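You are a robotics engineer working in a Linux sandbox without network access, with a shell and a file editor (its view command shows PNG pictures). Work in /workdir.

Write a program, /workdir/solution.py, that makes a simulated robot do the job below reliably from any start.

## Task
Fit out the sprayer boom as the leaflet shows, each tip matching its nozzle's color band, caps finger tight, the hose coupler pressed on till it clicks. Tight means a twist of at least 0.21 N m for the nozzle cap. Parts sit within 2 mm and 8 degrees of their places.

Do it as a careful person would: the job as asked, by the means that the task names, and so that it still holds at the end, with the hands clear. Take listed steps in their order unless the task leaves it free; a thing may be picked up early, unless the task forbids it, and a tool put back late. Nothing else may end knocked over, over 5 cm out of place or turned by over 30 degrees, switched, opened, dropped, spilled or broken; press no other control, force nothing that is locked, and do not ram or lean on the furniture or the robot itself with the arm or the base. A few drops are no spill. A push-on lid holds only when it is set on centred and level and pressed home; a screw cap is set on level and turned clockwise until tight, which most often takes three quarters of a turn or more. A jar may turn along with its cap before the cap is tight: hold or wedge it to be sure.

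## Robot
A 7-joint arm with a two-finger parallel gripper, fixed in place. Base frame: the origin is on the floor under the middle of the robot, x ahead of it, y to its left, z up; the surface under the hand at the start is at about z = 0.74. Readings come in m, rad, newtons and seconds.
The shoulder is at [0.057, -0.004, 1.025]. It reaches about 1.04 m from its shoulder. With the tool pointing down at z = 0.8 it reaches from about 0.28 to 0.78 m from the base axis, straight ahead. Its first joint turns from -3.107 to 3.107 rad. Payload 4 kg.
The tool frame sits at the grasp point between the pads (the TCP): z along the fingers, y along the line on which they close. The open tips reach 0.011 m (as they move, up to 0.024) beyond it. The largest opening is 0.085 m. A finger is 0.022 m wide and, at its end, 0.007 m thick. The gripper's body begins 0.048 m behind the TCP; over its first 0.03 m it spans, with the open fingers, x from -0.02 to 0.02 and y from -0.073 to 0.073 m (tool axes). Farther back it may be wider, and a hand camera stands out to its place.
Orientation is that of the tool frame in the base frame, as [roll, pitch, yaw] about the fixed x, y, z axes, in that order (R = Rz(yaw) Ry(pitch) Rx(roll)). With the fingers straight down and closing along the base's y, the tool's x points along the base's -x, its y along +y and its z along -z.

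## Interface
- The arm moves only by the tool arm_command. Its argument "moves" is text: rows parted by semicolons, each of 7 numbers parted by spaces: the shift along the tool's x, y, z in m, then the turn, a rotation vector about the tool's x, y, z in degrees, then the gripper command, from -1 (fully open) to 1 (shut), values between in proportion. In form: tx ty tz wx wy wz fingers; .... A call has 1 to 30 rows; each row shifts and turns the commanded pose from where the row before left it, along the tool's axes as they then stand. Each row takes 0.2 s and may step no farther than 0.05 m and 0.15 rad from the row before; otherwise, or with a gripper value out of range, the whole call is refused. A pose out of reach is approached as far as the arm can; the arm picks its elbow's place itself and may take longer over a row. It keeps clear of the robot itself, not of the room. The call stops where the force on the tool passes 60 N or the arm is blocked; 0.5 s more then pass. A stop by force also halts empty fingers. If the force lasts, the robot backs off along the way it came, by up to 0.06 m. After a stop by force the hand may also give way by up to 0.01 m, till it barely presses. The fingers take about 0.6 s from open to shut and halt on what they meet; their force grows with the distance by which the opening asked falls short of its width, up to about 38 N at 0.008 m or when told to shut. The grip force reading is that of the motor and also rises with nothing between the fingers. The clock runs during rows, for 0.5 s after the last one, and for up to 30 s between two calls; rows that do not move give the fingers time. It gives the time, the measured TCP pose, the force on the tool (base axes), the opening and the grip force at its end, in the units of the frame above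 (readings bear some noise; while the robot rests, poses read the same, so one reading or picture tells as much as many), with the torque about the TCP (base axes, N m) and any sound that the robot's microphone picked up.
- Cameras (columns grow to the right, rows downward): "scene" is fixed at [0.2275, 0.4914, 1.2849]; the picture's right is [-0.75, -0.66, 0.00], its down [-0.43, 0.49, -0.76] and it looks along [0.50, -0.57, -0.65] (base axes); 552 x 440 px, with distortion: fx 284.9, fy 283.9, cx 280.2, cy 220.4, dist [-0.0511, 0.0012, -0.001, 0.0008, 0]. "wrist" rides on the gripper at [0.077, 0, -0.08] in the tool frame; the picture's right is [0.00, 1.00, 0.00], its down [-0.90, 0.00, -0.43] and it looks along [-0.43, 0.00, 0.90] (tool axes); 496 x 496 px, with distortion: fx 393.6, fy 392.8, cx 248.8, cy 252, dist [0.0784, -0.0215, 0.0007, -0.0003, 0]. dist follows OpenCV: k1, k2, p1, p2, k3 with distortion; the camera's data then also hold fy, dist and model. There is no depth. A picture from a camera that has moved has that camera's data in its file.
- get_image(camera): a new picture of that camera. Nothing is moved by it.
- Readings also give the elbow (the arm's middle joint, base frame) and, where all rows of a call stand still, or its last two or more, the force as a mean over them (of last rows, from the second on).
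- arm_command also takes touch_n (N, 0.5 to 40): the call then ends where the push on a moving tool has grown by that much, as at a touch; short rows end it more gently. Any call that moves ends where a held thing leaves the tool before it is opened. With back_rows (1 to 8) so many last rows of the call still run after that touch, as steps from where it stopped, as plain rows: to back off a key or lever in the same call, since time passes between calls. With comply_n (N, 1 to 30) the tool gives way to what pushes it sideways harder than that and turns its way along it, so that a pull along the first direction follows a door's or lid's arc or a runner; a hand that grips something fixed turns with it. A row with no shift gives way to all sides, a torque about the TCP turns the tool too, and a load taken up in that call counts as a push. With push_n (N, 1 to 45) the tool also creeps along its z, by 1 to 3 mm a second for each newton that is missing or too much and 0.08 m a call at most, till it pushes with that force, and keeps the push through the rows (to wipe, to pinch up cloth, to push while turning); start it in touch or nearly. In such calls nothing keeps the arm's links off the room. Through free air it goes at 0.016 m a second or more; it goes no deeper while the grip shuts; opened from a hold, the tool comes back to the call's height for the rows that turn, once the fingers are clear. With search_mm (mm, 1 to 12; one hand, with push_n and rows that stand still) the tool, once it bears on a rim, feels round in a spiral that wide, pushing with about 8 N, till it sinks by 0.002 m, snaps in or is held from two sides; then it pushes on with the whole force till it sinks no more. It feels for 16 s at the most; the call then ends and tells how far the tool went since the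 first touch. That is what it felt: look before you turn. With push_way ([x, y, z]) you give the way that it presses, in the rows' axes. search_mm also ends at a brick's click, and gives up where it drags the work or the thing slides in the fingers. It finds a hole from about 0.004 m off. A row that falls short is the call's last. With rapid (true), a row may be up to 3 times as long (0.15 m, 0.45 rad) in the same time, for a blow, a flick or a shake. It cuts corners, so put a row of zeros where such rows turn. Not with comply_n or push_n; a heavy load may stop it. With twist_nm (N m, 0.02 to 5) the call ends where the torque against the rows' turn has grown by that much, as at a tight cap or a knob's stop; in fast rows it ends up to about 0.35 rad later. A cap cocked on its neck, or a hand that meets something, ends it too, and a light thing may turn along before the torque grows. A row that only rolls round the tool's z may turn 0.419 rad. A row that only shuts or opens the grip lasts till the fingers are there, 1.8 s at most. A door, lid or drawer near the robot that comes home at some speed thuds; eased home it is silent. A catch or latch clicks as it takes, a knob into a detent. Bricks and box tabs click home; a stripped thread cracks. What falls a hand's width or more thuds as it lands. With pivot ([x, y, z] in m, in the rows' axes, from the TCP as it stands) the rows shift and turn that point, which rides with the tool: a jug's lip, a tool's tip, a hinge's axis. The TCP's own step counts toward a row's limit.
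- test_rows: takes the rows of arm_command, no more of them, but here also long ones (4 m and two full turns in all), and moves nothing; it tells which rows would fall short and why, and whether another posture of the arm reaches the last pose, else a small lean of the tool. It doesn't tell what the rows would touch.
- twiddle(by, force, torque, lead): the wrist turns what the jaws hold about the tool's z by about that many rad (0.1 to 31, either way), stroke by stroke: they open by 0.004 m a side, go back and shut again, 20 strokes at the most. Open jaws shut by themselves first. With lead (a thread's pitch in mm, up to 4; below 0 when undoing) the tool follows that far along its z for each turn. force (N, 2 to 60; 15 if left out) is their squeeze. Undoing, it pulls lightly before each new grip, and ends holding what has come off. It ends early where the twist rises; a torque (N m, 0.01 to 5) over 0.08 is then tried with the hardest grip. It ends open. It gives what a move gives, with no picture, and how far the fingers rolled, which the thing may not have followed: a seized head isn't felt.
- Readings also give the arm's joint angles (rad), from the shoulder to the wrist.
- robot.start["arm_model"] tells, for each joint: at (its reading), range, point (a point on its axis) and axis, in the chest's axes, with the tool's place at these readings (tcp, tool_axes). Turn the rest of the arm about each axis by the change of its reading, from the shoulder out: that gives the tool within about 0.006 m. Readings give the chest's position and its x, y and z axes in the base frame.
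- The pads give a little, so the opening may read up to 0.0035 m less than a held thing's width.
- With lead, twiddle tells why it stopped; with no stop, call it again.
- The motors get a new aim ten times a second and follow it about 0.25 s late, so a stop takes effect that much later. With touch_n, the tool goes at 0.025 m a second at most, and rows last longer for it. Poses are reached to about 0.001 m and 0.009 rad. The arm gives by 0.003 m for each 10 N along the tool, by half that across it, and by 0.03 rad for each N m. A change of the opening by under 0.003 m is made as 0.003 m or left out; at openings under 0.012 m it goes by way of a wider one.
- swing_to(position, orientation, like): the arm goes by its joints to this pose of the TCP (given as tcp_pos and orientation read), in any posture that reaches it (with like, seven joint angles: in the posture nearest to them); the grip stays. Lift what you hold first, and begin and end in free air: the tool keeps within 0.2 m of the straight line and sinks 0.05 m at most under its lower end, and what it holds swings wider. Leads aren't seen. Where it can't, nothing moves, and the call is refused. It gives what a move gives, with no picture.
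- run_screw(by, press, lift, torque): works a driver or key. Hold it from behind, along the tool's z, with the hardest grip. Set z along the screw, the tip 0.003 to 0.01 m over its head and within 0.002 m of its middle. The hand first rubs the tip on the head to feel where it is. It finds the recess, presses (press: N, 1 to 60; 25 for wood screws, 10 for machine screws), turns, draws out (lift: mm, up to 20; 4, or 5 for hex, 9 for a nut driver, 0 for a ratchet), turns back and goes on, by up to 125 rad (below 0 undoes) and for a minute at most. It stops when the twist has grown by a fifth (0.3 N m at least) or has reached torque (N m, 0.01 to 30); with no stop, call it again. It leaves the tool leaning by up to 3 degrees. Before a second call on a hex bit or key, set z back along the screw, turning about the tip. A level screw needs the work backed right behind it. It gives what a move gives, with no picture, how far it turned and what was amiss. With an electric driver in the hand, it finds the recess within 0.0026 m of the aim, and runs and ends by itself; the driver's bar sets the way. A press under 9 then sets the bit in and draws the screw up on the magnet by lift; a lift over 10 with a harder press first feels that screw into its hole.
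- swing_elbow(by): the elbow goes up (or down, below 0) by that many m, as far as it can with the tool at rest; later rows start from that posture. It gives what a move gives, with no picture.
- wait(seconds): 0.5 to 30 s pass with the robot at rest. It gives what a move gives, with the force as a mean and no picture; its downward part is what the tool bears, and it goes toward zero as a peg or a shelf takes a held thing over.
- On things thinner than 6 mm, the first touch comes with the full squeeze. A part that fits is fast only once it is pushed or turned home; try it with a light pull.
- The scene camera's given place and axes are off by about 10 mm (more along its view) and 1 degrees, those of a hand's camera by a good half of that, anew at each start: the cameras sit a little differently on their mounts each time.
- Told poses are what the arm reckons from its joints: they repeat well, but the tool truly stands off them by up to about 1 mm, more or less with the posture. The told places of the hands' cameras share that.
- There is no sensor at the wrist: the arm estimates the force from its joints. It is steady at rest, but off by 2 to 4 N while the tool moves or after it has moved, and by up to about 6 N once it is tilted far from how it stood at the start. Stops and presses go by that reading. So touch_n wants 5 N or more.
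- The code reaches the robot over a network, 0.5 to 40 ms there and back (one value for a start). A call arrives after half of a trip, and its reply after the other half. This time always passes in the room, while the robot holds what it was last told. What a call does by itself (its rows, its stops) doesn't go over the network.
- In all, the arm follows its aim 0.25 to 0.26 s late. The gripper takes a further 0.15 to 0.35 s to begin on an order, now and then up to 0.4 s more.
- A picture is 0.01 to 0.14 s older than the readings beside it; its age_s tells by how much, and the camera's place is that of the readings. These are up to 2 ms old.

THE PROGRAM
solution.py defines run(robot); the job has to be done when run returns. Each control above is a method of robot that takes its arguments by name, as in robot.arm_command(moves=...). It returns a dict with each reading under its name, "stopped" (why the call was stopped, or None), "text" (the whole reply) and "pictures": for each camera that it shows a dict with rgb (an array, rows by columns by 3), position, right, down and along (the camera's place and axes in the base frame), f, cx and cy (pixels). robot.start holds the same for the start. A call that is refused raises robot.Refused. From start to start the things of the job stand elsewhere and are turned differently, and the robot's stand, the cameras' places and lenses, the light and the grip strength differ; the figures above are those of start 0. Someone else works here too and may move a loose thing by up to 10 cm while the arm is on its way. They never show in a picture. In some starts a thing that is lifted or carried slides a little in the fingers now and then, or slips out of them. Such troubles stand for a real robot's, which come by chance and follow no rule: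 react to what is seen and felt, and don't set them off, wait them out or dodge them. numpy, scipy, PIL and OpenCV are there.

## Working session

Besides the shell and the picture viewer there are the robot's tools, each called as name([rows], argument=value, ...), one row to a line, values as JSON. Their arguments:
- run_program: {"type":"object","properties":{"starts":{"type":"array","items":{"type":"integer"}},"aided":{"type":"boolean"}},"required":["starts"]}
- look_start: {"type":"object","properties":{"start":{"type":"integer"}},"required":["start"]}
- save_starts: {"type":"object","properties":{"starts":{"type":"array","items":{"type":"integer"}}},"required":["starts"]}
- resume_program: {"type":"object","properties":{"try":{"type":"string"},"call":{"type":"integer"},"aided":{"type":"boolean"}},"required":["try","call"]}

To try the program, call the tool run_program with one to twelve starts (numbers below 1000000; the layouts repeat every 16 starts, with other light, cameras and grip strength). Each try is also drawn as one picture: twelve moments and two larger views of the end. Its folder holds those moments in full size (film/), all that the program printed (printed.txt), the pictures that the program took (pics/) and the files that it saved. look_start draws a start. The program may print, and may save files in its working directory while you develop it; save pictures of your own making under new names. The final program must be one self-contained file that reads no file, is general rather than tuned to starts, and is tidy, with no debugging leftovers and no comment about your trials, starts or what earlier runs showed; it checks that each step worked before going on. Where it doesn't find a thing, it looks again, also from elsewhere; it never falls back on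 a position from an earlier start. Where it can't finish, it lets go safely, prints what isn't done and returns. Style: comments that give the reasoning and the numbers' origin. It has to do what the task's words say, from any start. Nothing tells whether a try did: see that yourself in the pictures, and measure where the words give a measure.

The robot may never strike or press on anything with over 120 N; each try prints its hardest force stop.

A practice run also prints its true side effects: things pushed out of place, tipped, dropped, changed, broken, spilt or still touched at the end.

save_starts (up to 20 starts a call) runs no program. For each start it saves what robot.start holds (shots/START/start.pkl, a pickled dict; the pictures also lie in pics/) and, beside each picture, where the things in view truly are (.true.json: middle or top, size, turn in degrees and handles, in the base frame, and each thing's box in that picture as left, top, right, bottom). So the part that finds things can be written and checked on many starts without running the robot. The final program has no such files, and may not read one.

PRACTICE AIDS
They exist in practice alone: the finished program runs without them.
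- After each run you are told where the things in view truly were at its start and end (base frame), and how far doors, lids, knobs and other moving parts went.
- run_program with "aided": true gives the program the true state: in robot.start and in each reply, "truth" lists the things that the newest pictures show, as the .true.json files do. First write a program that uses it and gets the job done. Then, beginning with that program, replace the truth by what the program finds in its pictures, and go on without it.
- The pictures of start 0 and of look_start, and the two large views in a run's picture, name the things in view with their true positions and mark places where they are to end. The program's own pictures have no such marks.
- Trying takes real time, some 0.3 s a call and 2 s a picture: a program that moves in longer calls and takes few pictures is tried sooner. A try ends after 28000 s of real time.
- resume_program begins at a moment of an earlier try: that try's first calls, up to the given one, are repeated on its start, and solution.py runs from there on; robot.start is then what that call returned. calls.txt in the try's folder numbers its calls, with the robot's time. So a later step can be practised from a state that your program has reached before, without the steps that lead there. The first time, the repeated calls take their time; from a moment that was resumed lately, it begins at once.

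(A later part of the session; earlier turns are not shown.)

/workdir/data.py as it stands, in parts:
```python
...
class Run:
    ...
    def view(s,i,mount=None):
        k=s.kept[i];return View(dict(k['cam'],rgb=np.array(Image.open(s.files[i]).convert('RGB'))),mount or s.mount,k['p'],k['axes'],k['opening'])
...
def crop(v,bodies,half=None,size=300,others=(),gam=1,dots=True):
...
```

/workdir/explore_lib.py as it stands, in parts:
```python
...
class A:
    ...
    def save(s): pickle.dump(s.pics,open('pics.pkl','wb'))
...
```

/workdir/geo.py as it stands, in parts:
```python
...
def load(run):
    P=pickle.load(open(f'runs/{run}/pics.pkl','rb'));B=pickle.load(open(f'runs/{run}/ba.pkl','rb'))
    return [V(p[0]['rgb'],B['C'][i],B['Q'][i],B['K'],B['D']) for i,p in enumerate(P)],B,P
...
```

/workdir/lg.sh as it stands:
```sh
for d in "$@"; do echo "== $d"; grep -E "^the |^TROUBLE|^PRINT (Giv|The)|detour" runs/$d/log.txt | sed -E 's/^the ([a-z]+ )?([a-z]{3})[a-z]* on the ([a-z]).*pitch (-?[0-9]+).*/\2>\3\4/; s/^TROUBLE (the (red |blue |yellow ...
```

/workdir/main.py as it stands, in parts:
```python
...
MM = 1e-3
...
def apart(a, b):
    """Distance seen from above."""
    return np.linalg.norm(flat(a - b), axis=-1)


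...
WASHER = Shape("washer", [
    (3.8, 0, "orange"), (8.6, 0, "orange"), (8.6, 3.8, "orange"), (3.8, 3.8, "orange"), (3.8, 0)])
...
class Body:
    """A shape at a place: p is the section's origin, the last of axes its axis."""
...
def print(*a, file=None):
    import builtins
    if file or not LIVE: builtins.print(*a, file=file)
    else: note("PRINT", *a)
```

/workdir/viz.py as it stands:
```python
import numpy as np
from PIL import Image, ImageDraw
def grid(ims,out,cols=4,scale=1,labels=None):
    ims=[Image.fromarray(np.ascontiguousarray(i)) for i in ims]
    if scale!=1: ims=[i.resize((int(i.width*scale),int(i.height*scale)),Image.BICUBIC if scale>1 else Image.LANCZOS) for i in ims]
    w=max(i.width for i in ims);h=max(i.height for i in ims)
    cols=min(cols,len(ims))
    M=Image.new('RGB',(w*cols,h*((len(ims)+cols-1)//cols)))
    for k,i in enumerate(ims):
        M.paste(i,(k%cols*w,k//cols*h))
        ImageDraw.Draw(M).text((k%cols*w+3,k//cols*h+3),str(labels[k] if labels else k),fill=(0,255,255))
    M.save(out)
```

```bash
cd /workdir; sh lg.sh $(ls runs | grep ^041); for d in $(ls runs | grep ^041); do grep -E "turns|stroke" runs/$d/log.txt | awk '/stroke/{printf " | "} /turns/{if ($2>2.9) printf "%.2f(%s) ", $2,$3}'; echo; done
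```

```text
== 041_start208
str>r0 was>r0 tip>r0 cap>r0 str>b0 str>y0 was>b0 was>y0 tip>b0 tip>y0 cap>b0 cap>y5 det cou>i45 DONE 

== 041_start209
str>r-25 was>r-25 tip>r-25 cap>r-25 str>b-5 str>y-5 was>b-5 !nudged !askew was>b-5 det !pads det !pads det was>y-10 tip>b-5 !a move ended early (stopped in row 8: the held thing left the tool; the commanded pose is now the measured one) !nudged !notin tip>b-5 tip>y-10 cap>b-5 cap>y-10 cou>i40 DONE 

== 041_start210
str>r-5 was>r-5 tip>r-5 cap>r-5 str>b0 str>y0 was>b0 was>y0 tip>b0 tip>y0 cap>b0 cap>y0 det cou>i45 DONE 

== 041_start211
str>r-20 was>r-15 tip>r-15 cap>r-20 str>b-5 str>y-25 was>b-5 was>y-5 tip>b-5 tip>y-5 cap>b-5 cap>y-5 cou>i55 DONE 

== 041_start212
str>r-10 was>r-10 tip>r-10 cap>r-10 str>b-5 str>y-5 was>b-5 was>y-5 tip>b-5 tip>y-5 cap>b-5 cap>y-5 det cou>i45 DONE 

== 041_start213
str>r-5 was>r-5 tip>r-5 cap>r-5 str>b0 str>y0 was>b0 was>y0 tip>b0 !slid tip>b0 !slid tip>b0 !slid tip>b0 !slid tip>b0 !slid tip>b0 tip>y0 cap>b0 cap>y0 cou>i-55 DONE 

== 041_start214
str>r-5 was>r-5 tip>r-10 cap>r-10 str>b0 str>y-10 !pads det str>y-52 !moved str>y36 was>b0 was>y0 !nudged !notin 3x!UNSEEN PRINT Giving up, since UNSEEN.  

== 041_start215
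str>r-10 was>r-10 tip>r-10 cap>r-10 str>b-5 str>y-20 was>b0 was>y0 tip>b0 tip>y0 cap>b0 cap>y0 cou>i45 DONE 

== 041_start216
str>r-10 was>r-10 tip>r-15 cap>r-15 str>b0 str>y-10 was>b0 was>y0 tip>b5 tip>y0 cap>b0 !pads cap>b0 cap>y0 cou>i-55 DONE 

== 041_start217
str>r0 was>r0 !nudged tip>r0 cap>r0 str>b0 str>y0 was>b0 was>y0 !a move ended early (stopped in row 9: the held thing left the tool; the commanded pose is now the measured one) !nudged !notin was>y0 !moved was>y-5 !pads was>y0 !moved was>y-5 !pads was>y0 !pads was>y0 !pads was>y0 tip>b0 tip>y0 cap>b0 cap>y0 det cou>i45 DONE 

== 041_start222
str>r-5 was>r-5 tip>r-5 cap>r-5 str>b0 str>y0 was>b0 was>y0 tip>b0 tip>y0 cap>b0 cap>y0 cou>i-55 DONE 

== 041_start223
str>r-10 was>r-10 tip>r-10 cap>r-10 str>b0 str>y0 was>b0 was>y0 tip>b0 tip>y0 cap>b0 cap>y0 det cou>i45 DONE 

 | 3.07(207) 3.19(43) 3.22(10) 3.25(11) 3.28(11)  | 3.11(191) 3.26(53) 3.27(1) 3.27(1) 3.27(1)  | 3.10(216) 3.25(54) 3.25(1) 3.25(1) 3.25(1) 
 | 3.03(91) 3.17(49) 3.27(38) 3.28(1) 3.30(9) 3.31(4)  | 3.22(244) 3.24(6) 3.25(6) 3.27(5)  | 2.94(20) 3.16(78) 3.26(35) 3.28(7) 3.30(8) 3.32(8) 
 | 3.17(120) 3.28(40) 3.30(9) 3.33(9) 3.36(10)  | 3.11(189) 3.14(11) 3.15(2) 3.15(3)  | 3.08(181) 3.20(42) 3.21(4) 3.24(11) 3.27(11) 
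 | 3.03(102) 3.18(54) 3.26(30) 3.26(1) 3.27(2) 3.27(0)  | 3.19(218) 3.21(8) 3.23(9) 3.26(9)  | 3.10(98) 3.19(30) 3.19(1) 3.19(2) 3.19(0) 
 | 2.98(140) 3.14(57) 3.23(35) 3.28(16) 3.33(19) 3.39(23) 3.39(1) 3.46(25) 3.47(2) 3.47(0) 3.47(1)  | 3.17(121) 3.20(10) 3.28(29) 3.28(1) 3.28(1) 3.29(1)  | 3.17(211) 3.17(1) 3.18(1) 3.18(2) 
 | 3.15(204) 3.16(5) 3.17(1) 3.17(0)  | 3.18(215) 3.19(5) 3.21(5) 3.22(6)  | 3.19(234) 3.19(0) 3.20(2) 3.20(1) 
 | 3.03(131) 3.19(60) 3.20(1) 3.20(2) 3.21(2) 
 | 3.10(78) 3.17(25) 3.21(11) 3.24(12) 3.25(5)  | 3.15(205) 3.19(12) 3.19(2) 3.20(3)  | 3.16(209) 3.17(2) 3.18(3) 3.19(4) 
 | 3.14(90) 3.17(13) 3.24(22) 3.24(2) 3.25(3) 3.26(5)  | 3.16(223) 3.21(18) 3.27(20) 3.27(1) 3.27(1) 3.28(1)  | 3.13(212) 3.19(21) 3.19(2) 3.19(1) 3.20(2) 
 | 3.18(230) 3.18(1) 3.18(1) 3.19(1)  | 3.18(215) 3.19(1) 3.19(1) 3.19(1)  | 3.23(231) 3.25(10) 3.28(11) 3.31(11) 
 | 3.22(228) 3.22(2) 3.23(2) 3.24(4)  | 3.18(218) 3.21(9) 3.26(20) 3.27(2) 3.27(1) 3.32(20) 3.33(1) 3.33(2) 3.34(1)  | 3.21(239) 3.21(1) 3.21(1) 3.21(1) 
 | 3.08(71) 3.21(43) 3.30(33) 3.31(5) 3.33(7) 3.35(7)  | 3.16(207) 3.19(10) 3.21(8) 3.23(10)  | 3.20(238) 3.21(1) 3.21(1) 3.21(1) 
```

```bash
cd /workdir && cat t19.py; grep -n "the washer on the yellow" -A22 runs/041_start214/log.txt | cut -c1-220; python t19.py 041_start214 "sealing washer" | tail -25
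```

```text
from data import *
# history of the true places of one kind of part: t19.py run name from to
r=Run(sys.argv[1]);seen=[]
for i,k in enumerate(r.kept):
    for t in k['truth']:
        if sys.argv[2] in t['name']:
            key=(*t['centre'],t['tilt']/3000)
            if not any(np.abs(np.subtract(key,s)).max()<.0015 for s in seen): seen.append(key);print(i,k['who'][0],t['centre'],t['tilt'],t['yaw'])
169:the washer on the yellow nozzle cost 0.319 pitch 0 off 0.000 [0.5277 0.3013 0.7664] 0.052 0.267 lift 0.800
170-  relocate 65 washer 0.873 [-0.3178 -0.1221  0.    ]
171-   settle 1 [-0.1334 -0.0072  0.0376]
172-  opening 17.600 15.900 [-0.0677 -0.1255 -0.0383]
173-  held 0.878 [-0.3988 -0.1199  0.    ]
174-  relocate 66 yellow nozzle 0.811 [ 0.0154 -0.0092  0.    ]
175-   settle 3 [-0.2061  0.013  -0.1484]
176-  set True [ 0.0083 -0.1194  0.7484] [-1.1  0.8  2.5]
177-  sits 67 1 0.000 [0. 0. 0.]
178-  sits 70 3 0.000 [0. 0. 0.]
179-   settle 1 [-0.0329 -0.2425 -0.5483]
180-   settle 2 [ 0.1807 -0.249   0.59  ]
181-TROUBLE nudged
182-  sits 73 3 0.000 [0. 0. 0.]
183-   settle 3 [ 0.36    0.4238 -0.2486]
184-  fish 0.000
185-TROUBLE the washer is not on its seat
186-PRINT Trying again, since the washer is not on its seat.
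187-find washer [ 0.4103 -0.0456  0.7454] 0.172 [-0.9297 -0.3462 -0.1254]
188-find washer [ 0.4103 -0.0696  0.7454] 0.242 [ 0.9664 -0.257   0.0072]
189-find washer [ 0.3923 -0.0576  0.7454] 0.000 None
190-find washer [ 0.3984 -0.0936  0.7794] 0.000 None
191-find washer [ 0.4103 -0.0456  0.7454] 0.114 [-0.7808 -0.118   0.6135]
--
224:PRINT Giving up, since no washer is to be seen. Not done: the washer on the yellow nozzle, the blue tip on the blue nozzle, the yellow tip on the yellow nozzle, the cap on the blue nozzle, the cap on the yellow nozzl
3 look [0.522, 0.341, 0.769] 0 -82.0
3 look [0.527, 0.301, 0.769] 0 -82.0
3 look [0.533, 0.261, 0.769] 0 -82.0
25 set_on [0.64, 0.39, 0.882] 2 -93.0
26 check_seated [0.64, 0.391, 0.824] 0 -95.0
63 set_on [0.642, 0.011, 0.88] 0 -153.0
64 check_seated [0.641, 0.01, 0.824] 0 -150.0
66 set_on [0.639, 0.2, 0.881] 1 -126.0
68 look [0.64, 0.2, 0.822] 0 -127.0
```

```bash
cd /workdir && python t19.py 041_start214 "strainer" | tail -25; grep -n "the strainer on the yellow" -A14 runs/041_start214/log.txt | cut -c1-200; cat mont.py; ls runs/041_start214/pics | head -5; cat data.py
```

```text
0 look [0.555, 0.542, 0.756] 0 -102.0
0 look [0.404, 0.277, 0.756] 0 123.0
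0 look [0.448, 0.257, 0.756] 0 102.0
22 set_on [0.64, 0.391, 0.868] 1 118.0
23 check_seated [0.64, 0.391, 0.806] 0 117.0
33 set_on [0.64, 0.01, 0.868] 0 54.0
34 check_seated [0.64, 0.011, 0.806] 0 58.0
36 look [0.573, 0.467, 0.747] 83 -154.0
43 look [0.438, 0.181, 0.747] 83 -172.0
57 set_on [0.64, 0.201, 0.871] 1 -115.0
58 check_seated [0.64, 0.201, 0.806] 0 -117.0
67 check_seated [0.64, 0.2, 0.81] 0 -122.0
89:the strainer on the yellow nozzle cost 0.971 pitch -10 off 0.000 [0.5555 0.5419 0.7394] 0.005 0.299 lift 0.897
90-  relocate 35 strainer 0.901 [-0.6711 -0.4629  0.    ]
91-   settle 4 [0.0254 0.0279 0.2438]
92-  opening 13.700 0.000 [ 0.1866 -0.0484 -0.215 ]
93-TROUBLE the strainer is not between the pads
94-PRINT Trying again, since the strainer is not between the pads.
95-find strainer [0.5748 0.4595 0.7454] 0.582 [ 0.2398 -0.9701  0.0369]
96-find strainer [0.5718 0.4745 0.7544] 0.740 [-0.2793  0.9482  0.1512]
97-find strainer [0.6978 0.6605 0.7794] 0.000 None
98-find strainer [0.6168 0.4265 0.7454] 0.172 [ 0.6819 -0.7198  0.1302]
99-find strainer [0.3948 0.5195 0.7794] 0.000 None
100-find strainer [0.6678 0.4265 0.7454] 0.000 None
101-find strainer [0.4458 0.6245 0.7714] 0.000 None
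102-find strainer [0.4248 0.6275 0.7454] 0.000 None
103-find strainer [0.5538 0.4835 0.7794] 0.419 [-0.5399  0.8335  0.1174]
--
119:the strainer on the yellow nozzle cost 6.143 pitch -52 off 0.000 [0.4387 0.1652 0.7444] 0.220 2.490 lift 7.174
120-  relocate 49 strainer 0.512 [0.4886 0.8311 0.    ]
121-TROUBLE the strainer is not where it was seen
122-PRINT Trying again, since the strainer is not where it was seen.
123-find strainer [0.4372 0.1711 0.7454] 0.522 [-0.0467 -0.992   0.1176]
124-find strainer [0.4372 0.1891 0.7544] 0.685 [-0.054   0.9975  0.0452]
125-find strainer [0.2902 0.2221 0.7794] 0.000 None
126-find strainer [0.2782 0.1561 0.7634] 0.000 None
127-find strainer [0.3682 0.0421 0.7634] 0.000 None
128-find strainer [0.3772 0.2971 0.7794] 0.000 None
129-find strainer [0.3682 0.1561 0.7634] 0.000 None
130-find strainer [0.2992 0.0451 0.7714] 0.000 None
131-find strainer [0.2992 0.0601 0.7794] 0.000 None
132-find strainer [0.3112 0.0511 0.7794] 0.000 None
133-find strainer [0.3322 0.0361 0.7794] 0.000 None
--
150:the strainer on the yellow nozzle cost 6.791 pitch 36 off -0.005 [0.4393 0.165  0.7444] 1.468 1.979 lift 5.500
151-  relocate 56 strainer 0.777 [-1.4657 -0.0099  0.    ]
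152-   settle 2 [ 0.2542 -0.1108  0.0903]
153-  opening 17.300 18.300 [ 0.295   0.0219 -0.0885]
154-  held 0.813 [ 0.0976 -0.0837 -0.    ]
155-  relocate 57 yellow nozzle 0.881 [-0.1539  0.7181  0.    ]
156-   settle 3 [-0.0881  0.2666  0.0554]
157-  set True [ 0.5703 -0.1096  1.9444] [-2.2 -1.9  3.8]
158-  sits 58 1 0.895 [-0.6709  2.093   0.    ]
159-  sits 61 3 0.948 [-0.0889  0.384   0.    ]
160-the washer on the blue nozzle cost 0.328 pitch 0 off 0.000 [0.5225 0.3408 0.7664] 0.035 0.293 lift 0.800
161-  relocate 62 washer 0.891 [-0.61   -0.3677  0.    ]
162-   settle 2 [0.3049 0.2077 0.0376]
163-  opening 17.300 12.100 [ 0.3408  0.1517 -0.0384]
164-  held 0.923 [-0.0304 -0.144  -0.    ]
import sys
from PIL import Image, ImageDraw
def mont(files,out,cols=3,scale=1.0):
    ims=[Image.open(f).convert('RGB') for f in files]
    ims=[i.resize((int(i.width*scale),int(i.height*scale)),Image.LANCZOS) for i in ims]
    w=max(i.width for i in ims);h=max(i.height for i in ims)
    rows=(len(ims)+cols-1)//cols
    M=Image.new('RGB',(w*cols,h*rows))
    for k,i in enumerate(ims):
        M.paste(i,(k%cols*w,k//cols*h))
        ImageDraw.Draw(M).text((k%cols*w+3,k//cols*h+3),files[k][-40:],fill=(0,255,255))
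    M.save(out)
if __name__=='__main__':
    mont(sys.argv[4:],sys.argv[1],int(sys.argv[2]),float(sys.argv[3]))
000_scene.json
000_scene.png
000_wrist.json
000_wrist.png
002_scene.json
import pickle,glob,os,json,time,sys,types
from main import *
import main
from viz import grid
from PIL import Image
np.set_printoptions(suppress=True,precision=2,linewidth=200)
SH={'nozzle strainer':STRAINER,'sealing washer':WASHER,'nozzle cap':CAP,'hose coupler':COUPLER,**{f'{c} spray tip':TIPS[c] for c in COLOURS}}
NAME={s.name:s for s in [*SH.values(),*NOZZLES.values(),INLET]}
def body(b): return b and Body(NAME[b[0]],b[1],b[2])
SHOULDER=np.array([.057,-.004,1.025])
class Run:
    def __init__(s,name):
        s.dir='runs/'+name;s.kept,s.stash=pickle.load(open(s.dir+'/kept.pkl','rb'))
        s.files=sorted(glob.glob(s.dir+'/pics/*_wrist.png'),key=lambda f:int(os.path.basename(f).split('_')[0]));s.files=s.files[len(s.files)-len(s.kept):] if len(s.files)>len(s.kept) else s.files
        m=(s.stash or s.kept)[-1]['mount'];s.mount=Mount(*m[:2]);s.mount.gains=m[2]
    def view(s,i,mount=None):
        k=s.kept[i];return View(dict(k['cam'],rgb=np.array(Image.open(s.files[i]).convert('RGB'))),mount or s.mount,k['p'],k['axes'],k['opening'])
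    def truth(s,idx): return list({(t['name'],tuple(np.round(t['centre'],2))):t for i in idx for t in s.kept[i]['truth'] or []}.values())
def bench_of(st):
    d=st['bench'];B=Bench(d['middle'],bearing(d['outward'])+np.pi/2,SHOULDER);B.middle=d['middle']
    B.nozzles={k:body(v) for k,v in d['nozzles'].items()};B.inlet=body(d['inlet']);B.leaflet=d['leaflet'];B.rack=d['rack']
    B.loose=[body(b) for b in d['loose']];B.fitted=[body(b) for b in d['fitted']]
    if B.inlet: B.model_boom()
    return B
def fake_arm():
    return Arm(types.SimpleNamespace(start=pickle.load(open('shots/0/start.pkl','rb'))))
def crop(v,bodies,half=None,size=300,others=(),gam=1,dots=True):
    b=bodies[0];c3=b.at(b.shape.section[:,1].min()/2+b.shape.section[:,1].max()/2);c=v.project(c3[None])[0]
    half=(half or 30*MM)*v.focal[0]/np.linalg.norm(c3-v.eye);k=size/2/half
    g=np.stack(np.meshgrid(np.arange(size),np.arange(size)),-1)/k+c-half
    im=np.ascontiguousarray((255*(np.clip(v.sample(g,how=cv2.INTER_CUBIC),0,255)/255)**gam).astype(np.uint8))
    for b,col in zip(bodies if dots else [],[(0,255,255),(255,0,255),(0,255,0),(255,255,0)]):
        P,T,pa=b.outline(v.eye,others);P=b.p+P@b.axes.T
        for u in (v.project(P[v.sees(P)])-c+half)*k: cv2.circle(im,tuple(int(round(x)) for x in u),1 if size>250 else 0,col,-1)
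    return im
from builtins import print
```

```bash
cd /workdir && cat > t24.py <<'EOF'
from data import *
# crops round a place: t24.py run x y z half idx...
r=Run(sys.argv[1]);p=np.array(list(map(float,sys.argv[2:5])));half=float(sys.argv[5])*MM
ims=[]
for i in map(int,sys.argv[6:]):
    im=crop(r.view(i),[Body(WASHER,p)],half=half,size=300,dots=False);cv2.putText(im,str(i),(4,14),0,.5,(0,255,255));ims.append(im)
while len(ims)%4: ims.append(ims[0]*0)
Image.fromarray(np.vstack([np.hstack(ims[k:k+4]) for k in range(0,len(ims),4)])).save('v/c.png')
EOF
python t24.py 041_start214 .64 .2 .83 30 58 60 66 67 68 69 70 75; grep -n -i "heard\|thud" runs/041_start214/calls.txt | head; python - <<'EOF'
from data import *
r=Run('041_start214')
for i in range(66,78):
    print(i,[(t['name'][-8:],t['centre'],t['tilt']) for t in r.kept[i]['truth'] if apart(np.array(t['centre']),np.array([.64,.2,0]))<.03])
EOF
```

```text
66 [('strainer', [0.64, 0.201, 0.806], 0), ('g washer', [0.639, 0.2, 0.881], 1)]
67 [('strainer', [0.64, 0.2, 0.81], 0)]
68 [('strainer', [0.64, 0.2, 0.81], 0), ('g washer', [0.64, 0.2, 0.822], 0)]
69 [('strainer', [0.64, 0.2, 0.81], 0), ('g washer', [0.64, 0.2, 0.822], 0)]
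70 [('strainer', [0.64, 0.2, 0.81], 0), ('g washer', [0.64, 0.2, 0.822], 0)]
71 [('strainer', [0.64, 0.2, 0.81], 0), ('g washer', [0.64, 0.2, 0.822], 0)]
72 [('strainer', [0.64, 0.2, 0.81], 0)]
73 [('strainer', [0.64, 0.2, 0.81], 0), ('g washer', [0.64, 0.2, 0.822], 0)]
74 [('strainer', [0.64, 0.2, 0.81], 0), ('g washer', [0.64, 0.2, 0.822], 0)]
75 [('strainer', [0.64, 0.2, 0.81], 0)]
76 [('strainer', [0.64, 0.2, 0.81], 0), ('g washer', [0.64, 0.2, 0.822], 0)]
77 [('strainer', [0.64, 0.2, 0.81], 0)]
```

View /workdir/v/c.png

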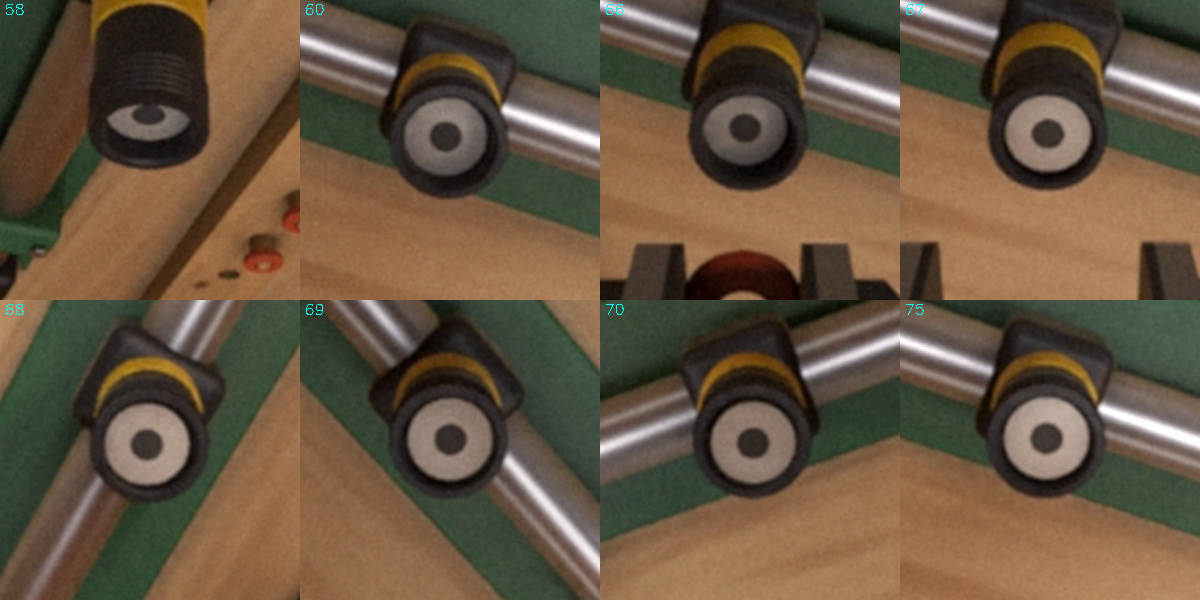

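```bash
cd /workdir && grep -h "^W " runs/0*/log.txt | wc -l; for n in 029 030 031 032 033 034 035 036 037 038 039; do echo "-- $n"; grep -h "^W " runs/${n}_*/log.txt 2>/dev/null| cut -c1-150 | head -2; done; echo; grep -H "^W " runs/0*/log.txt | grep -E ", -(7|8|9)\]" | grep -v "W N" | cut -c1-200 | head; python - <<'EOF'
from data import *
import collections
c=collections.Counter()
for d in sorted(os.listdir('runs')):
    if d<'020' or not os.path.exists(f'runs/{d}/kept.pkl'): continue
    try: kept,_=pickle.load(open(f'runs/{d}/kept.pkl','rb'))
    except Exception: continue
    s={(round(t['centre'][0],2),round(t['centre'][1],2),t['centre'][2]) for k in kept for t in k['truth'] or [] if 'strainer' in t['name'] and .807<t['centre'][2]<.83}
    if s: print(d,s)
EOF
```

```text
36
-- 029
-- 030
-- 031
-- 032
-- 033
-- 034
-- 035
-- 036
-- 037
-- 038
-- 039
W N ok red -25 [([0, 0, 3], 2, 160.0), ([0, 0, -8], 0, 163.0)] 0.100
W H ok yellow -10 [([0, 0, 3], 2, 148.0), ([0, -1, -6], 0, 152.0)] 0.900

runs/039_start177/log.txt:W H ok blue -5 [([0, 0, 3], 1, 134.0), ([0, 0, -8], 0, 135.0)] 2.200
020_start1 {(0.22, -0.67, 0.811), (0.44, -0.69, 0.821), (0.25, -0.69, 0.82), (0.06, -0.69, 0.818)}
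020_start3 {(0.74, 0.15, 0.821), (0.74, -0.04, 0.818), (0.74, 0.34, 0.82)}
020_start4 {(0.74, -0.14, 0.818), (0.74, 0.05, 0.818), (0.74, 0.24, 0.818), (0.71, 0.01, 0.814)}
020_start5 {(0.69, 0.05, 0.818), (0.69, -0.14, 0.819), (0.69, 0.24, 0.818)}
020_start6 {(0.64, 0.39, 0.818), (0.64, 0.01, 0.818), (0.64, 0.2, 0.818)}
020_start7 {(0.69, 0.15, 0.821), (0.69, -0.04, 0.818), (0.69, 0.34, 0.818)}
020_start8 {(0.64, 0.06, 0.818), (0.61, 0.25, 0.814), (0.64, 0.44, 0.818), (0.64, 0.25, 0.82)}
020_start9 {(0.59, 0.39, 0.818), (0.59, 0.01, 0.818), (0.59, 0.2, 0.818)}
041_start214 {(0.64, 0.2, 0.81)}
```

```bash
cd /workdir && grep -E "^the|^W|TROUBLE" runs/039_start177/log.txt | cut -c1-150; for n in 029 030 031 032 033 034 035 036 037 038; do echo "-- $n $(ls runs | grep -c ^$n)"; d=$(ls runs | grep ^$n | head -1); tail -n 4 runs/$d/log.txt | cut -c1-200; done; cat exp_w3.py
```

```text
the strainer on the red nozzle cost 2.637 pitch -25 off -0.005 [ 0.3336 -0.6272  0.7393] 0.000 0.727 lift 2.180
TROUBLE the strainer is not where it was seen
the strainer on the red nozzle cost 2.637 pitch -25 off -0.005 [ 0.4953 -0.4941  0.7393] 0.000 0.727 lift 2.180
the washer on the red nozzle cost 2.880 pitch -25 off -0.005 [ 0.4017 -0.5537  0.7663] 0.026 0.943 lift 2.830
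W H ok red -25 [([0, 0, 4], 1, 160.0), ([-1, 0, -6], 0, 163.0)] 1.600
the strainer on the yellow nozzle cost 6.911 pitch -5 off 0.009 [ 0.2242 -0.672   0.7473] 3.983 1.024 lift 0.796
the washer on the yellow nozzle cost 1.176 pitch -10 off 0.000 [ 0.3217 -0.5507  0.7663] 0.035 0.474 lift 1.422
W H ok yellow -10 [([1, 0, 3], 1, 148.0), ([0, 0, -6], 0, 150.0)] 2.800
TROUBLE the strainer lies where it cannot be taken
the washer on the blue nozzle cost 0.683 pitch -5 off 0.000 [ 0.3616 -0.5523  0.7663] 0.026 0.324 lift 0.971
W H ok blue -5 [([0, 0, 3], 1, 134.0), ([0, 0, -8], 0, 135.0)] 2.200
-- 029 1
-- 030 1
-- 031 1
-- 032 1
  STOP stopped in row 6: the torque grew by the amount asked; the commanded pose is now the measured one  stopped in row 6: the torque grew by the amount asked; the commanded pose is now the measured 
-- 033 1
-- 034 4
  STOP stopped in row 3: the torque grew by the amount asked; the commanded pose is now the measured one  stopped in row 3: the torque grew by the amount asked; the commanded pose is now the measured 
CAP hand 2 cap 1.000 z 0.824 stop mz 0.260 -0.070 0.150 net -0.224 spring -0.642 open 32.100 32.100 None
  turns 3.278 2
PRINT The boom is fitted out.
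-- 035 1
-- 036 1
-- 037 1
-- 038 4
   settle 1 [0.1951 0.0959 0.0001]
  relocate 23 washer 0.945 [-0.0187  0.1877  0.    ]
   settle 3 [ 0.156  -0.1671  0.213 ]
  opening 17.200 14.500 [ 0.2303 -0.0118 -0.2133]

def run(robot):
    F = Fitter(robot); F.survey(); arm, B = F.arm, F.bench; F.planner = P = Planner(arm, B, F.mount)
    rng = np.random.default_rng(int(arm.p.sum() * 1e6)); n = 0
    for part in B.parts(WASHER):
        try:
            spot = P.free_spots()[0]; g = Grip(part, 0, 0)
            F.take(cheapest(P.stances(g, part)))
            h = arm.azimuth(spot); b = Body(WASHER, spot); F.travel(g.pose(b, h)[0] + 0.03 * UP, g.pose(b, h)[1])
            while n < 90:
                n += 1; v = "ABCD"[rng.integers(4)]
                p, A = g.pose(Body(WASHER, spot), h)
                arm.move(p + 7 * MM * UP, A); o, f = arm.opening, arm.reading["finger_force"]
                for w in dict(A=[29.5], B=[16.6, 19.7, 29.5], C=[8, 29.5], D=[70])[v]: arm.set_opening(w * MM)
                heard = arm.reading.get("heard"); F.grip = None
                arm.width = 29.5 * MM; arm.move(p + 25 * MM * UP, A)
                T = [t for t in robot.get_image(camera="wrist")["truth"] if t["name"] == "sealing washer" and apart(np.array(t["centre"]), spot) < 0.03 and t["tilt"] in (0, 180)]
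                note("REL", v, o / MM, f, heard, [(round(apart(np.array(t["centre"]), spot) / MM), t["tilt"]) for t in T] or "GONE")
                if not T: break
                p, A = g.pose(Body(WASHER, at_height(T[0]["centre"], B.table + 0.3 * MM)), h)
                arm.settle(p, A, g.point); arm.set_opening(13.5 * MM)
                if not arm.holds():
                    note("NOHOLD"); arm.set_opening(29.5 * MM); arm.move(p - 0.7 * MM * UP, A); arm.set_opening(13.5 * MM)
                    if not arm.holds(): break
        except Trouble as e: note("TROUBLE", e)
        F.let_go(0.03)
    F.travel(at_height(arm.shoulder + 0.4 * direction(arm.azimuth(arm.p)), 1.1), hand_axes(arm.azimuth(arm.p)))tail: cannot open 'runs/029_start17/log.txt' for reading: No such file or directory
tail: cannot open 'runs/030_start17/log.txt' for reading: No such file or directory
tail: cannot open 'runs/031_start17/log.txt' for reading: No such file or directory
tail: cannot open 'runs/033_start1/log.txt' for reading: No such file or directory
tail: cannot open 'runs/035_start29/log.txt' for reading: No such file or directory
tail: cannot open 'runs/036_start29/log.txt' for reading: No such file or directory
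tail: cannot open 'runs/037_start29/log.txt' for reading: No such file or directory
```

```bash
cd /workdir && python t19.py 041_start209 "sealing washer" | tail -32; grep -n "the washer on the blue" -A16 runs/041_start209/log.txt | grep -v find | cut -c1-200 | head -50; python t19.py 041_start217 "sealing washer" | tail -25;
```

```text
7 look [0.402, -0.554, 0.769] 0 178.0
7 look [0.362, -0.552, 0.769] 0 178.0
7 look [0.322, -0.55, 0.769] 0 178.0
25 set_on [0.44, -0.691, 0.883] 1 160.0
26 check_seated [0.441, -0.69, 0.824] 0 162.0
39 set_on [0.06, -0.69, 0.881] 1 129.0
40 check_seated [0.059, -0.69, 0.83] 90 -180.0
47 look [0.049, -0.531, 0.748] 90 179.0
55 check_seated [0.06, -0.69, 0.824] 0 136.0
71 look [0.087, -0.492, 0.742] 0 106.0
78 set_on [0.25, -0.69, 0.88] 0 119.0
79 check_seated [0.25, -0.69, 0.824] 0 120.0
105:the washer on the blue nozzle cost 0.792 pitch -5 off 0.000 [ 0.3608 -0.5526  0.7676] 0.035 0.423 lift 1.270
106-  relocate 38 washer 0.927 [ 0.3032 -0.0271  0.    ]
107-   settle 1 [-0.2517 -0.0958 -0.0844]
108-  opening 17.100 16.600 [-0.131   0.2395  0.0732]
109-  held 0.865 [-0.5452 -0.0975  0.    ]
110-  relocate 39 blue nozzle 0.765 [-0.1667  0.0307  0.    ]
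111-   settle 2 [0.0178 0.2091 0.2544]
112-  set True [ 0.0787 -0.313  -0.0546] [ 0.8 -0.8  1.1]
113-  sits 40 1 0.261 [-0.6815  0.4313  0.    ]
114-  sits 43 3 0.134 [ 0.1763 -0.9565  0.    ]
115-   settle 1 [-0.1804 -0.2172 -0.2257]
116-   settle 3 [-0.0831 -0.3693  0.4685]
117-TROUBLE nudged
118-  sits 46 3 0.153 [-0.6888  0.6983  0.    ]
119-   settle 2 [-0.2517 -0.0911  0.0544]
120-  fish 11.100
121-TROUBLE the washer stood askew
--
126:the washer on the blue nozzle cost 0.783 pitch -5 off 0.000 [ 0.3208 -0.5511  0.7676] 0.026 0.423 lift 1.270
127-  relocate 53 washer 0.895 [0.0677 0.2592 0.    ]
128-   settle 5 [-0.0317  0.0055 -0.3789]
129-  opening 17.100 14.000 [-0.0501  0.0243  0.376 ]
130-  held 0.590 [0.7668 0.0394 0.    ]
131-  relocate 54 blue nozzle 0.765 [ 0.0647 -0.0559  0.    ]
132-   settle 2 [ 0.0531 -0.2297  0.0619]
133-  set True [0.0432 0.0343 1.0381] [-0.2 -0.2  0.7]
134-  sits 55 1 0.884 [ 0.121  -0.0038  0.    ]
135- detour 62.500 0.000 0.000 2.693 [ 0.0885 -0.4906  0.7442] [0.366  0.2113 0.9063]
136-  relocate 56 washer 0.952 [ 0.2698 -0.154   0.    ]
137-   settle 1 [-0.1846 -0.1641  0.1014]
138-  opening 14.700 4.300 [ 0.203   0.1736 -0.023 ]
139-TROUBLE the washer is not between the pads
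140-PRINT Trying again, since the washer is not between the pads.
3 look [0.465, 0.321, 0.769] 0 -89.0
3 look [0.465, 0.281, 0.769] 0 -89.0
4 look [0.464, 0.361, 0.769] 0 -89.0
25 set_on [0.591, 0.39, 0.881] 2 -104.0
26 check_seated [0.584, 0.386, 0.83] 0 -87.0
30 look [0.59, 0.39, 0.824] 0 -64.0
45 set_on [0.591, 0.01, 0.88] 2 -141.0
46 check_seated [0.59, 0.01, 0.824] 0 -138.0
48 check_seated [0.499, 0.26, 0.742] 0 -98.0
107 set_on [0.591, 0.2, 0.88] 0 120.0
108 check_seated [0.59, 0.2, 0.824] 0 123.0
```

```bash
cd /workdir && grep -h "^W " runs/039*/log.txt | cut -c3-100 | sort | awk '{$NF="";print}' ; grep -h "^REL" runs/03*/log.txt | awk '{print $2,$6,$7}' | sort | uniq -c
```

```text
H ASKEW blue -5 [([-1, -1, 3], 2, 129.0), ([-2, -7, 0], 0, 175.0)] 
H ASKEW blue -5 [([1, 1, 3], 0, 135.0), ([1, 0, -4], 17, 134.0)] 
H ok blue -5 [([-1, -1, 4], 2, 134.0), ([0, 0, -6], 0, 136.0)] 
H ok blue -5 [([0, -1, 3], 2, 130.0), ([0, 0, -6], 0, 132.0)] 
H ok blue -5 [([0, 0, 2], 2, 129.0), ([0, 0, -6], 0, 133.0)] 
H ok blue -5 [([0, 0, 3], 1, 134.0), ([0, 0, -8], 0, 135.0)] 
H ok blue -5 [([0, 0, 3], 2, 130.0), ([0, 0, -6], 0, 133.0)] 
H ok blue -5 [([0, 0, 4], 2, 130.0), ([0, 0, -6], 0, 134.0)] 
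H ok red -25 [([0, 0, 4], 1, 160.0), ([-1, 0, -6], 0, 163.0)] 
H ok red -25 [([0, 0, 4], 1, 161.0), ([-1, 0, -6], 0, 163.0)] 
H ok red -25 [([0, 0, 5], 0, 160.0), ([0, 0, -6], 0, 163.0)] 
H ok red -25 [([0, 0, 5], 1, 160.0), ([0, 0, -6], 0, 164.0)] 
H ok red -25 [([0, 0, 5], 2, 160.0), ([0, 0, -6], 0, 162.0)] 
H ok red -25 [([1, -1, 5], 2, 161.0), ([0, 0, -6], 0, -178.0)] 
H ok yellow -10 [([0, -1, 3], 1, 148.0), ([1, 0, -6], 0, 150.0)] 
H ok yellow -10 [([0, 0, 3], 1, 148.0), ([0, 0, -6], 0, 151.0)] 
H ok yellow -10 [([0, 0, 3], 2, 148.0), ([0, -1, -6], 0, 152.0)] 
H ok yellow -10 [([0, 0, 3], 2, 148.0), ([0, 0, -6], 0, 151.0)] 
H ok yellow -10 [([0, 0, 3], 3, 148.0), ([0, 0, -6], 0, 150.0)] 
H ok yellow -10 [([1, 0, 3], 1, 148.0), ([0, 0, -6], 0, 150.0)] 
N ok blue -5 [([0, -1, 3], 1, 129.0), ([-1, 0, -8], 0, 130.0)] 
N ok blue -5 [([0, 0, 3], 2, 134.0), ([0, 0, -8], 0, 134.0)] 
N ok blue -5 [([0, 0, 4], 2, 129.0), ([0, 0, -8], 0, 132.0)] 
N ok blue -5 [([1, 0, 3], 2, 134.0), ([0, 0, -8], 0, 135.0)] 
N ok red -25 [([0, 0, 3], 2, 160.0), ([0, 0, -8], 0, 163.0)] 
N ok red -25 [([0, 0, 4], 1, 160.0), ([0, 0, -8], 0, 164.0)] 
N ok red -25 [([0, 0, 4], 1, 161.0), ([0, 0, -8], 0, 162.0)] 
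N ok red -25 [([0, 0, 5], 2, 161.0), ([0, 0, -8], 0, 162.0)] 
N ok red -25 [([1, 0, 5], 2, 161.0), ([0, 0, -8], 0, 172.0)] 
N ok red -25 [([1, 0, 5], 2, 161.0), ([1, -1, -6], 40, -177.0)] 
N ok yellow -10 [([0, -1, 3], 1, 148.0), ([1, 0, -6], 25, 149.0)] 
N ok yellow -10 [([0, 0, 3], 1, 148.0), ([-1, 0, -8], 0, 148.0)] 
N ok yellow -10 [([0, 0, 3], 2, 148.0), ([-1, 0, -8], 0, 170.0)] 
N ok yellow -10 [([0, 0, 3], 2, 148.0), ([1, 0, -6], 26, 143.0)] 
N ok yellow -10 [([0, 0, 4], 1, 148.0), ([-1, 0, -8], 0, 156.0)] 
N ok yellow -10 [([0, 1, 2], 2, 148.0), ([0, -1, -8], 0, 144.0)] 
      1 A GONE 
      4 A [(0, 0),
      8 A [(0, 0)]
     10 A [(1, 0),
     12 A [(1, 0)]
      3 A [(2, 0)]
      2 B GONE 
      7 B [(0, 0),
      5 B [(0, 0)]
     12 B [(1, 0),
     18 B [(1, 0)]
      2 B [(2, 0),
      3 B [(2, 0)]
      1 B [(4, 0),
      4 C [(0, 0),
      6 C [(0, 0)]
     11 C [(1, 0),
     13 C [(1, 0)]
      1 C [(2, 0),
      1 C [(2, 0)]
      6 D [(0, 0),
     11 D [(0, 0)]
      9 D [(1, 0),
     12 D [(1, 0)]
      2 D [(2, 0),
      1 D [(2, 0)]
      1 D [(3, 0)]
      1 D [(4, 0),
```

```bash
cd /workdir && grep -n -B1 -A2 "GONE" runs/03[5-8]*/log.txt | cut -c1-170; python - <<'EOF'
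from data import *
for d in sorted(glob.glob('runs/038*')):
    kept,_=pickle.load(open(f'{d}/kept.pkl','rb'))
    print(d,[(i,[(t['centre'],t['tilt']) for t in k['truth'] if 'washer' in t['name'] and t['centre'][2]<.76]) for i,k in enumerate(kept) if i>20])
EOF
cat exp_rel.py exp_w2.py | head -70
```

```text
runs/038_start33/log.txt-61-   settle 1 [ 0.2321  0.3439 -0.1995]
runs/038_start33/log.txt:62:REL B 15.600 6.400 None GONE
runs/038_start33/log.txt-63-  relocate 23 washer 0.964 [-0.1338  0.198   0.    ]
runs/038_start33/log.txt-64-   settle 4 [0.4254 0.2314 0.2023]
--
runs/038_start33/log.txt-69-   settle 1 [ 0.1899  0.0523 -0.2008]
runs/038_start33/log.txt:70:REL A 15.600 9.300 None GONE
--
runs/038_start49/log.txt-63-   settle 1 [-0.1754 -0.0594  0.3994]
runs/038_start49/log.txt:64:REL B 15.500 8.800 None GONE
runs/038_start49/log.txt-65-  relocate 23 washer 0.873 [ 1.6902 -0.3107  0.    ]
runs/038_start49/log.txt-66-   settle 2 [ 0.3418 -0.1884  0.0886]
runs/038_start1 [(21, []), (22, []), (23, [])]
runs/038_start17 [(21, []), (22, []), (23, [])]
runs/038_start33 [(21, []), (22, []), (23, [])]
runs/038_start49 [(21, []), (22, [([0.049, -0.491, 0.742], 0)]), (23, [])]

def run(robot):
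    import builtins
    arm = Arm(robot); arm.width = 13.5 * MM
    def show(tag):
        r = robot.get_image(camera="wrist"); s = arm.reading
        builtins.print(tag, s["t"], s["tcp_pos"], s["opening"], s["finger_force"], s["contact_force"], s.get("heard"), [(t["centre"], t["tilt"], t["size"]) for t in r["truth"] if t["name"] == "sealing washer"][:1])
    show("start")
    arm.set_opening(29.5 * MM); show("open")

def run(robot):
    arm=Arm(robot);arm.move(at_height(arm.p,1.1));arm.elbow_up(np.array([.45,.2,1.0]),0)
    rng=np.random.default_rng(SEED);S=np.array([.47,.16,.74]) if START9 else np.array([.39,.21,.74]);R=[]
    def see(p):
        T=[t for t in robot.get_image(camera='wrist')['truth'] if t['name']=='sealing washer']
        return min(T,key=lambda t:np.linalg.norm(t['centre']-p),default=None)
    t=see(S)
    for n in range(N):
        pitch=rng.choice(PITCH);sq=rng.choice(SQ);rel=rng.choice(REL);h=rng.uniform(0,40)*DEG
        g=Grip(WASHER,pitch*DEG,np.sign(pitch)*4*MM);c=np.array(t['centre']);peg=c[2]>.76
        b=Body(WASHER,at_height(c,.767 if peg else .7405+abs(pitch)*.12*MM));arm.width=.03
        p,ax=g.pose(b,h);arm.move(p+.04*UP,ax);arm.aim_here();arm.settle(p,ax,g.point,.6*MM)
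        arm.set_opening(g.width-sq*MM);op,ff=arm.opening,arm.reading['finger_force']
        b.p=at_height(S,.743+abs(pitch)*.12*MM);q,ax=g.pose(b,h)
        arm.follow([(p+.045*UP,ax)]*2+[(q+.05*UP,ax)]*2+[(q+.01*UP,ax),(q,ax),(q,ax)])
        t0=see(S)
        arm.set_opening(g.width+rel*MM);arm.move(q+.08*UP);t=see(S)
        if t is None or apart(np.array(t['centre']),S)>.06 or 20<t['tilt']<160:
            arm.move(np.array([.45,.2,1.0]));t=see(S)
        d=(np.array(t['centre'])-t0['centre'])@ax/MM
        note(pitch,sq,rel,op/MM,ff,int(t0['yaw']-h/DEG)%360,t0['tilt'],d.round(),int(t['yaw']-t0['yaw']))
```

```bash
cd /workdir && for d in runs/029* runs/030* runs/031* runs/033* runs/035* runs/036* runs/037*; do echo == $d; head -c 1500 $d/printed.txt; done; grep -n "" runs/041_start214/calls.txt | sed -n '1,3p'; python - <<'EOF'
from data import *
for n,i in (('041_start214',66),('041_start209',39),('041_start217',25)):
    r=Run(n);print(n,r.files[i],r.files[i+1])
EOF
```

```text
== runs/029_start17
t: 403.9
tcp_pos: [0.4226, -0.6786, 0.8454]
orientation: [-3.142, -0.487, -0.194]
contact_force: [-3.2, -2.8, 2.2]
moment: [-0.07, 0.18, 0.03]
opening: 0.0456
finger_force: 1.6
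joint angles: [-1.307, 1.155, -0.215, 0.679, -0.253, 1.077, 1.145]
elbow: [0.1549, -0.3731, 1.196]
joints allow a turn about the tool's z of: [4.363, -2.094]
chest position: [-0.0003, -0.0001, 1.0249]
chest axes: [[1.0, 0.0, 0.0001], [0.0, 1.0, 0.0], [-0.0001, 0.0, 1.0]]
== runs/030_start17
t: 252.1
tcp_pos: [0.4312, -0.688, 0.8446]
orientation: [-3.135, -0.492, -0.197]
contact_force: [-1.2, -0.5, 0.8]
mean force: [-1.18, -0.48, 0.83]
moment: [-0.02, -0.02, 0.13]
opening: 0.0459
finger_force: 0.0
joint angles: [-1.237, 1.192, 0.016, 0.578, -0.483, 1.159, 1.194]
elbow: [0.183, -0.371, 1.1799]
joints allow a turn about the tool's z of: [4.363, -1.92]
chest position: [-0.0002, -0.0001, 1.0249]
chest axes: [[1.0, 0.0, 0.0], [0.0, 1.0, 0.0], [0.0, 0.0, 1.0]]
== runs/031_start17
t: 326.7
tcp_pos: [0.4276, -0.6825, 0.844]
orientation: [-3.135, -0.49, -0.194]
contact_force: [-0.8, -0.2, 0.6]
moment: [-0.01, -0.01, 0.07]
opening: 0.0459
finger_force: 0.1
joint angles: [-1.262, 1.175, -0.068, 0.625, -0.401, 1.126, 1.185]
elbow: [0.1729, -0.3711, 1.188]
joints allow a turn about the tool's z of: [4.363, -2.094]
chest position: [-0.0002, -0.0001, 1.0249]
chest axes: [[1.0, 0.0, 0.0], [0.0, 1.0, 0.0], [0.0, 0.0, 1.0]]
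== runs/033_start1
[0, 0.02, 0, 0, 0, 8] 6 {} [ 0.1  0.  -0.1] [ 7.7 -3.1 -0.1] [15.  -6.7 -0.1] [ 0.4   0.12 -0.16]
[0, -0.02, 0, 0, 0, -8] 6 {} [-0.1  0.3 -0.5] [ 7.2 -3.3 -0.5] [14.8 -6.3 -0.5] [ 0.12 -0.26 -0.36]
[0, 0.02, 0, 0, 0, 8] 6 {'twist_nm': 0.4} [-0.6  0.1  0.1] [ 7.  -2.9  0.1] [14.3 -6.5  0.1] [0.06 0.14 0.19]
[0, -0.02, 0, 0, 0, -8] 6 {} [ 0.  -0.5  0.1] [ 7.4 -4.   0.1] [14.9 -7.1  0.1] [0.01 0.09 0.1 ]
arrive [ 0.1753 -0.2515 -0.8498]
{} False [-0.5  0.6 -0.5] [-0.4 -0.1  0.6] [ 0.18 -0.26 -0.08]
{} False [-0.4  1.1  0.6] [-0.6 -0.1  0.5] [-0.09 -0.23  0.18]
{} False [-0.   0.9  0.5] [-0.1  0.6 -0.1] [ 0.02 -0.45  0.18]
{} False [-0.5  0.4  0.1] [-0.5  0.2  0.9] [-0.04 -0.53  0.07]
arrive [ 0.2753 -0.1515 -0.6498]
{'twist_nm': 0.4} False [0.6 0.6 0.1] [ 0.5  0.3 -0.2] [-0.04 -0.07 -0.08]
{'twist_nm': 0.4} False [0.9 0.7 0.3] [-0.4 -0.3 -0.3] [-0.17 -0.23  0.04]
{'twist_nm': 0.4} False [-0.1  0.6  0.3] [0.4 0.3 0.6] [ 0.36 -0.4  -0.02]
{'twist_nm': 0.4} False [ 0.3  0.9 -0.6] [-0.2  0.2  0.3] [-0.17 -0.23 -0.13]
arrive [-0.0247  0.1485 -0.1498]
{} True [ 0.1 -0.6 -0.1] [ 0.4  0.3 -0.8] [-0.31 -0.04  0.18]
{} True [ 0.2  0.1 -0.5] [ 0.1 -0.5 -0.1] [-0.17 -0.23  0.16]
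{} True [ 0.1  0.2 -0.2] [ 0.4 -0.6 -0.6] [-0.2  -0.27  0.3 ]
{} True [ 0.2  0.2 -0.5] [-0.  -0.3 -0. ] [-0.01 -0.03  0.29]
True [0.2 0.2 0.1] [-0.02 -0.12 -0.02]
True [ 0.7  0.1 -0.4] [-0.32 -0.22 -0.03]
True [ 0.7 -0.4 -0.4] [-0.24  0.02 -0.07]
True [ 0.6  0.6 -1. ] [-0.24  0.03 -0.18]
True [ 0.8 -0.1 -1.1] [0.07 == runs/035_start29
163.4 [0.6887, 0.2896, 0.9018] 0.0297 0.1 [1.5, 0.8, 0.0] thud, thud
Traceback (most recent call last):
  File "solution.py", line 6, in run
    print(r["t"], [(t["centre"], t["tilt"]) for t in r["truth"] if t["name"] == "sealing washer"][:1])
          ~^^^^^
KeyError: 't'
== runs/036_start29
161.7 [0.6888, 0.2901, 0.8517] 0.0297 0.1 [1.2, -0.1, 0.1] thud
Traceback (most recent call last):
  File "solution.py", line 6, in run
    print(r["t"], [(t["centre"], t["tilt"]) for t in r["truth"] if t["name"] == "sealing washer"][:1])
          ~^^^^^
KeyError: 't'
== runs/037_start29
start 160.4 [0.6888, 0.2901, 0.8527] 0.0173 14.5 [0.1, 0.2, 2.8] None [([0.691, 0.291, 0.832], 2, [0.018, 0.018, 0.004])]
open 161.8 [0.6891, 0.29, 0.8515] 0.0297 0.1 [0.6, -0.1, -0.9] None [([0.69, 0.29, 0.824], 0, [0.018, 0.018, 0.004])]
1:1 0.9 s arm_command
2:2 0.9 s get_image
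3:3 10.2 s swing_to
041_start214 runs/041_start214/pics/377_wrist.png runs/041_start214/pics/389_wrist.png
041_start209 runs/041_start209/pics/297_wrist.png runs/041_start209/pics/308_wrist.png
041_start217 runs/041_start217/pics/089_wrist.png runs/041_start217/pics/101_wrist.png
```

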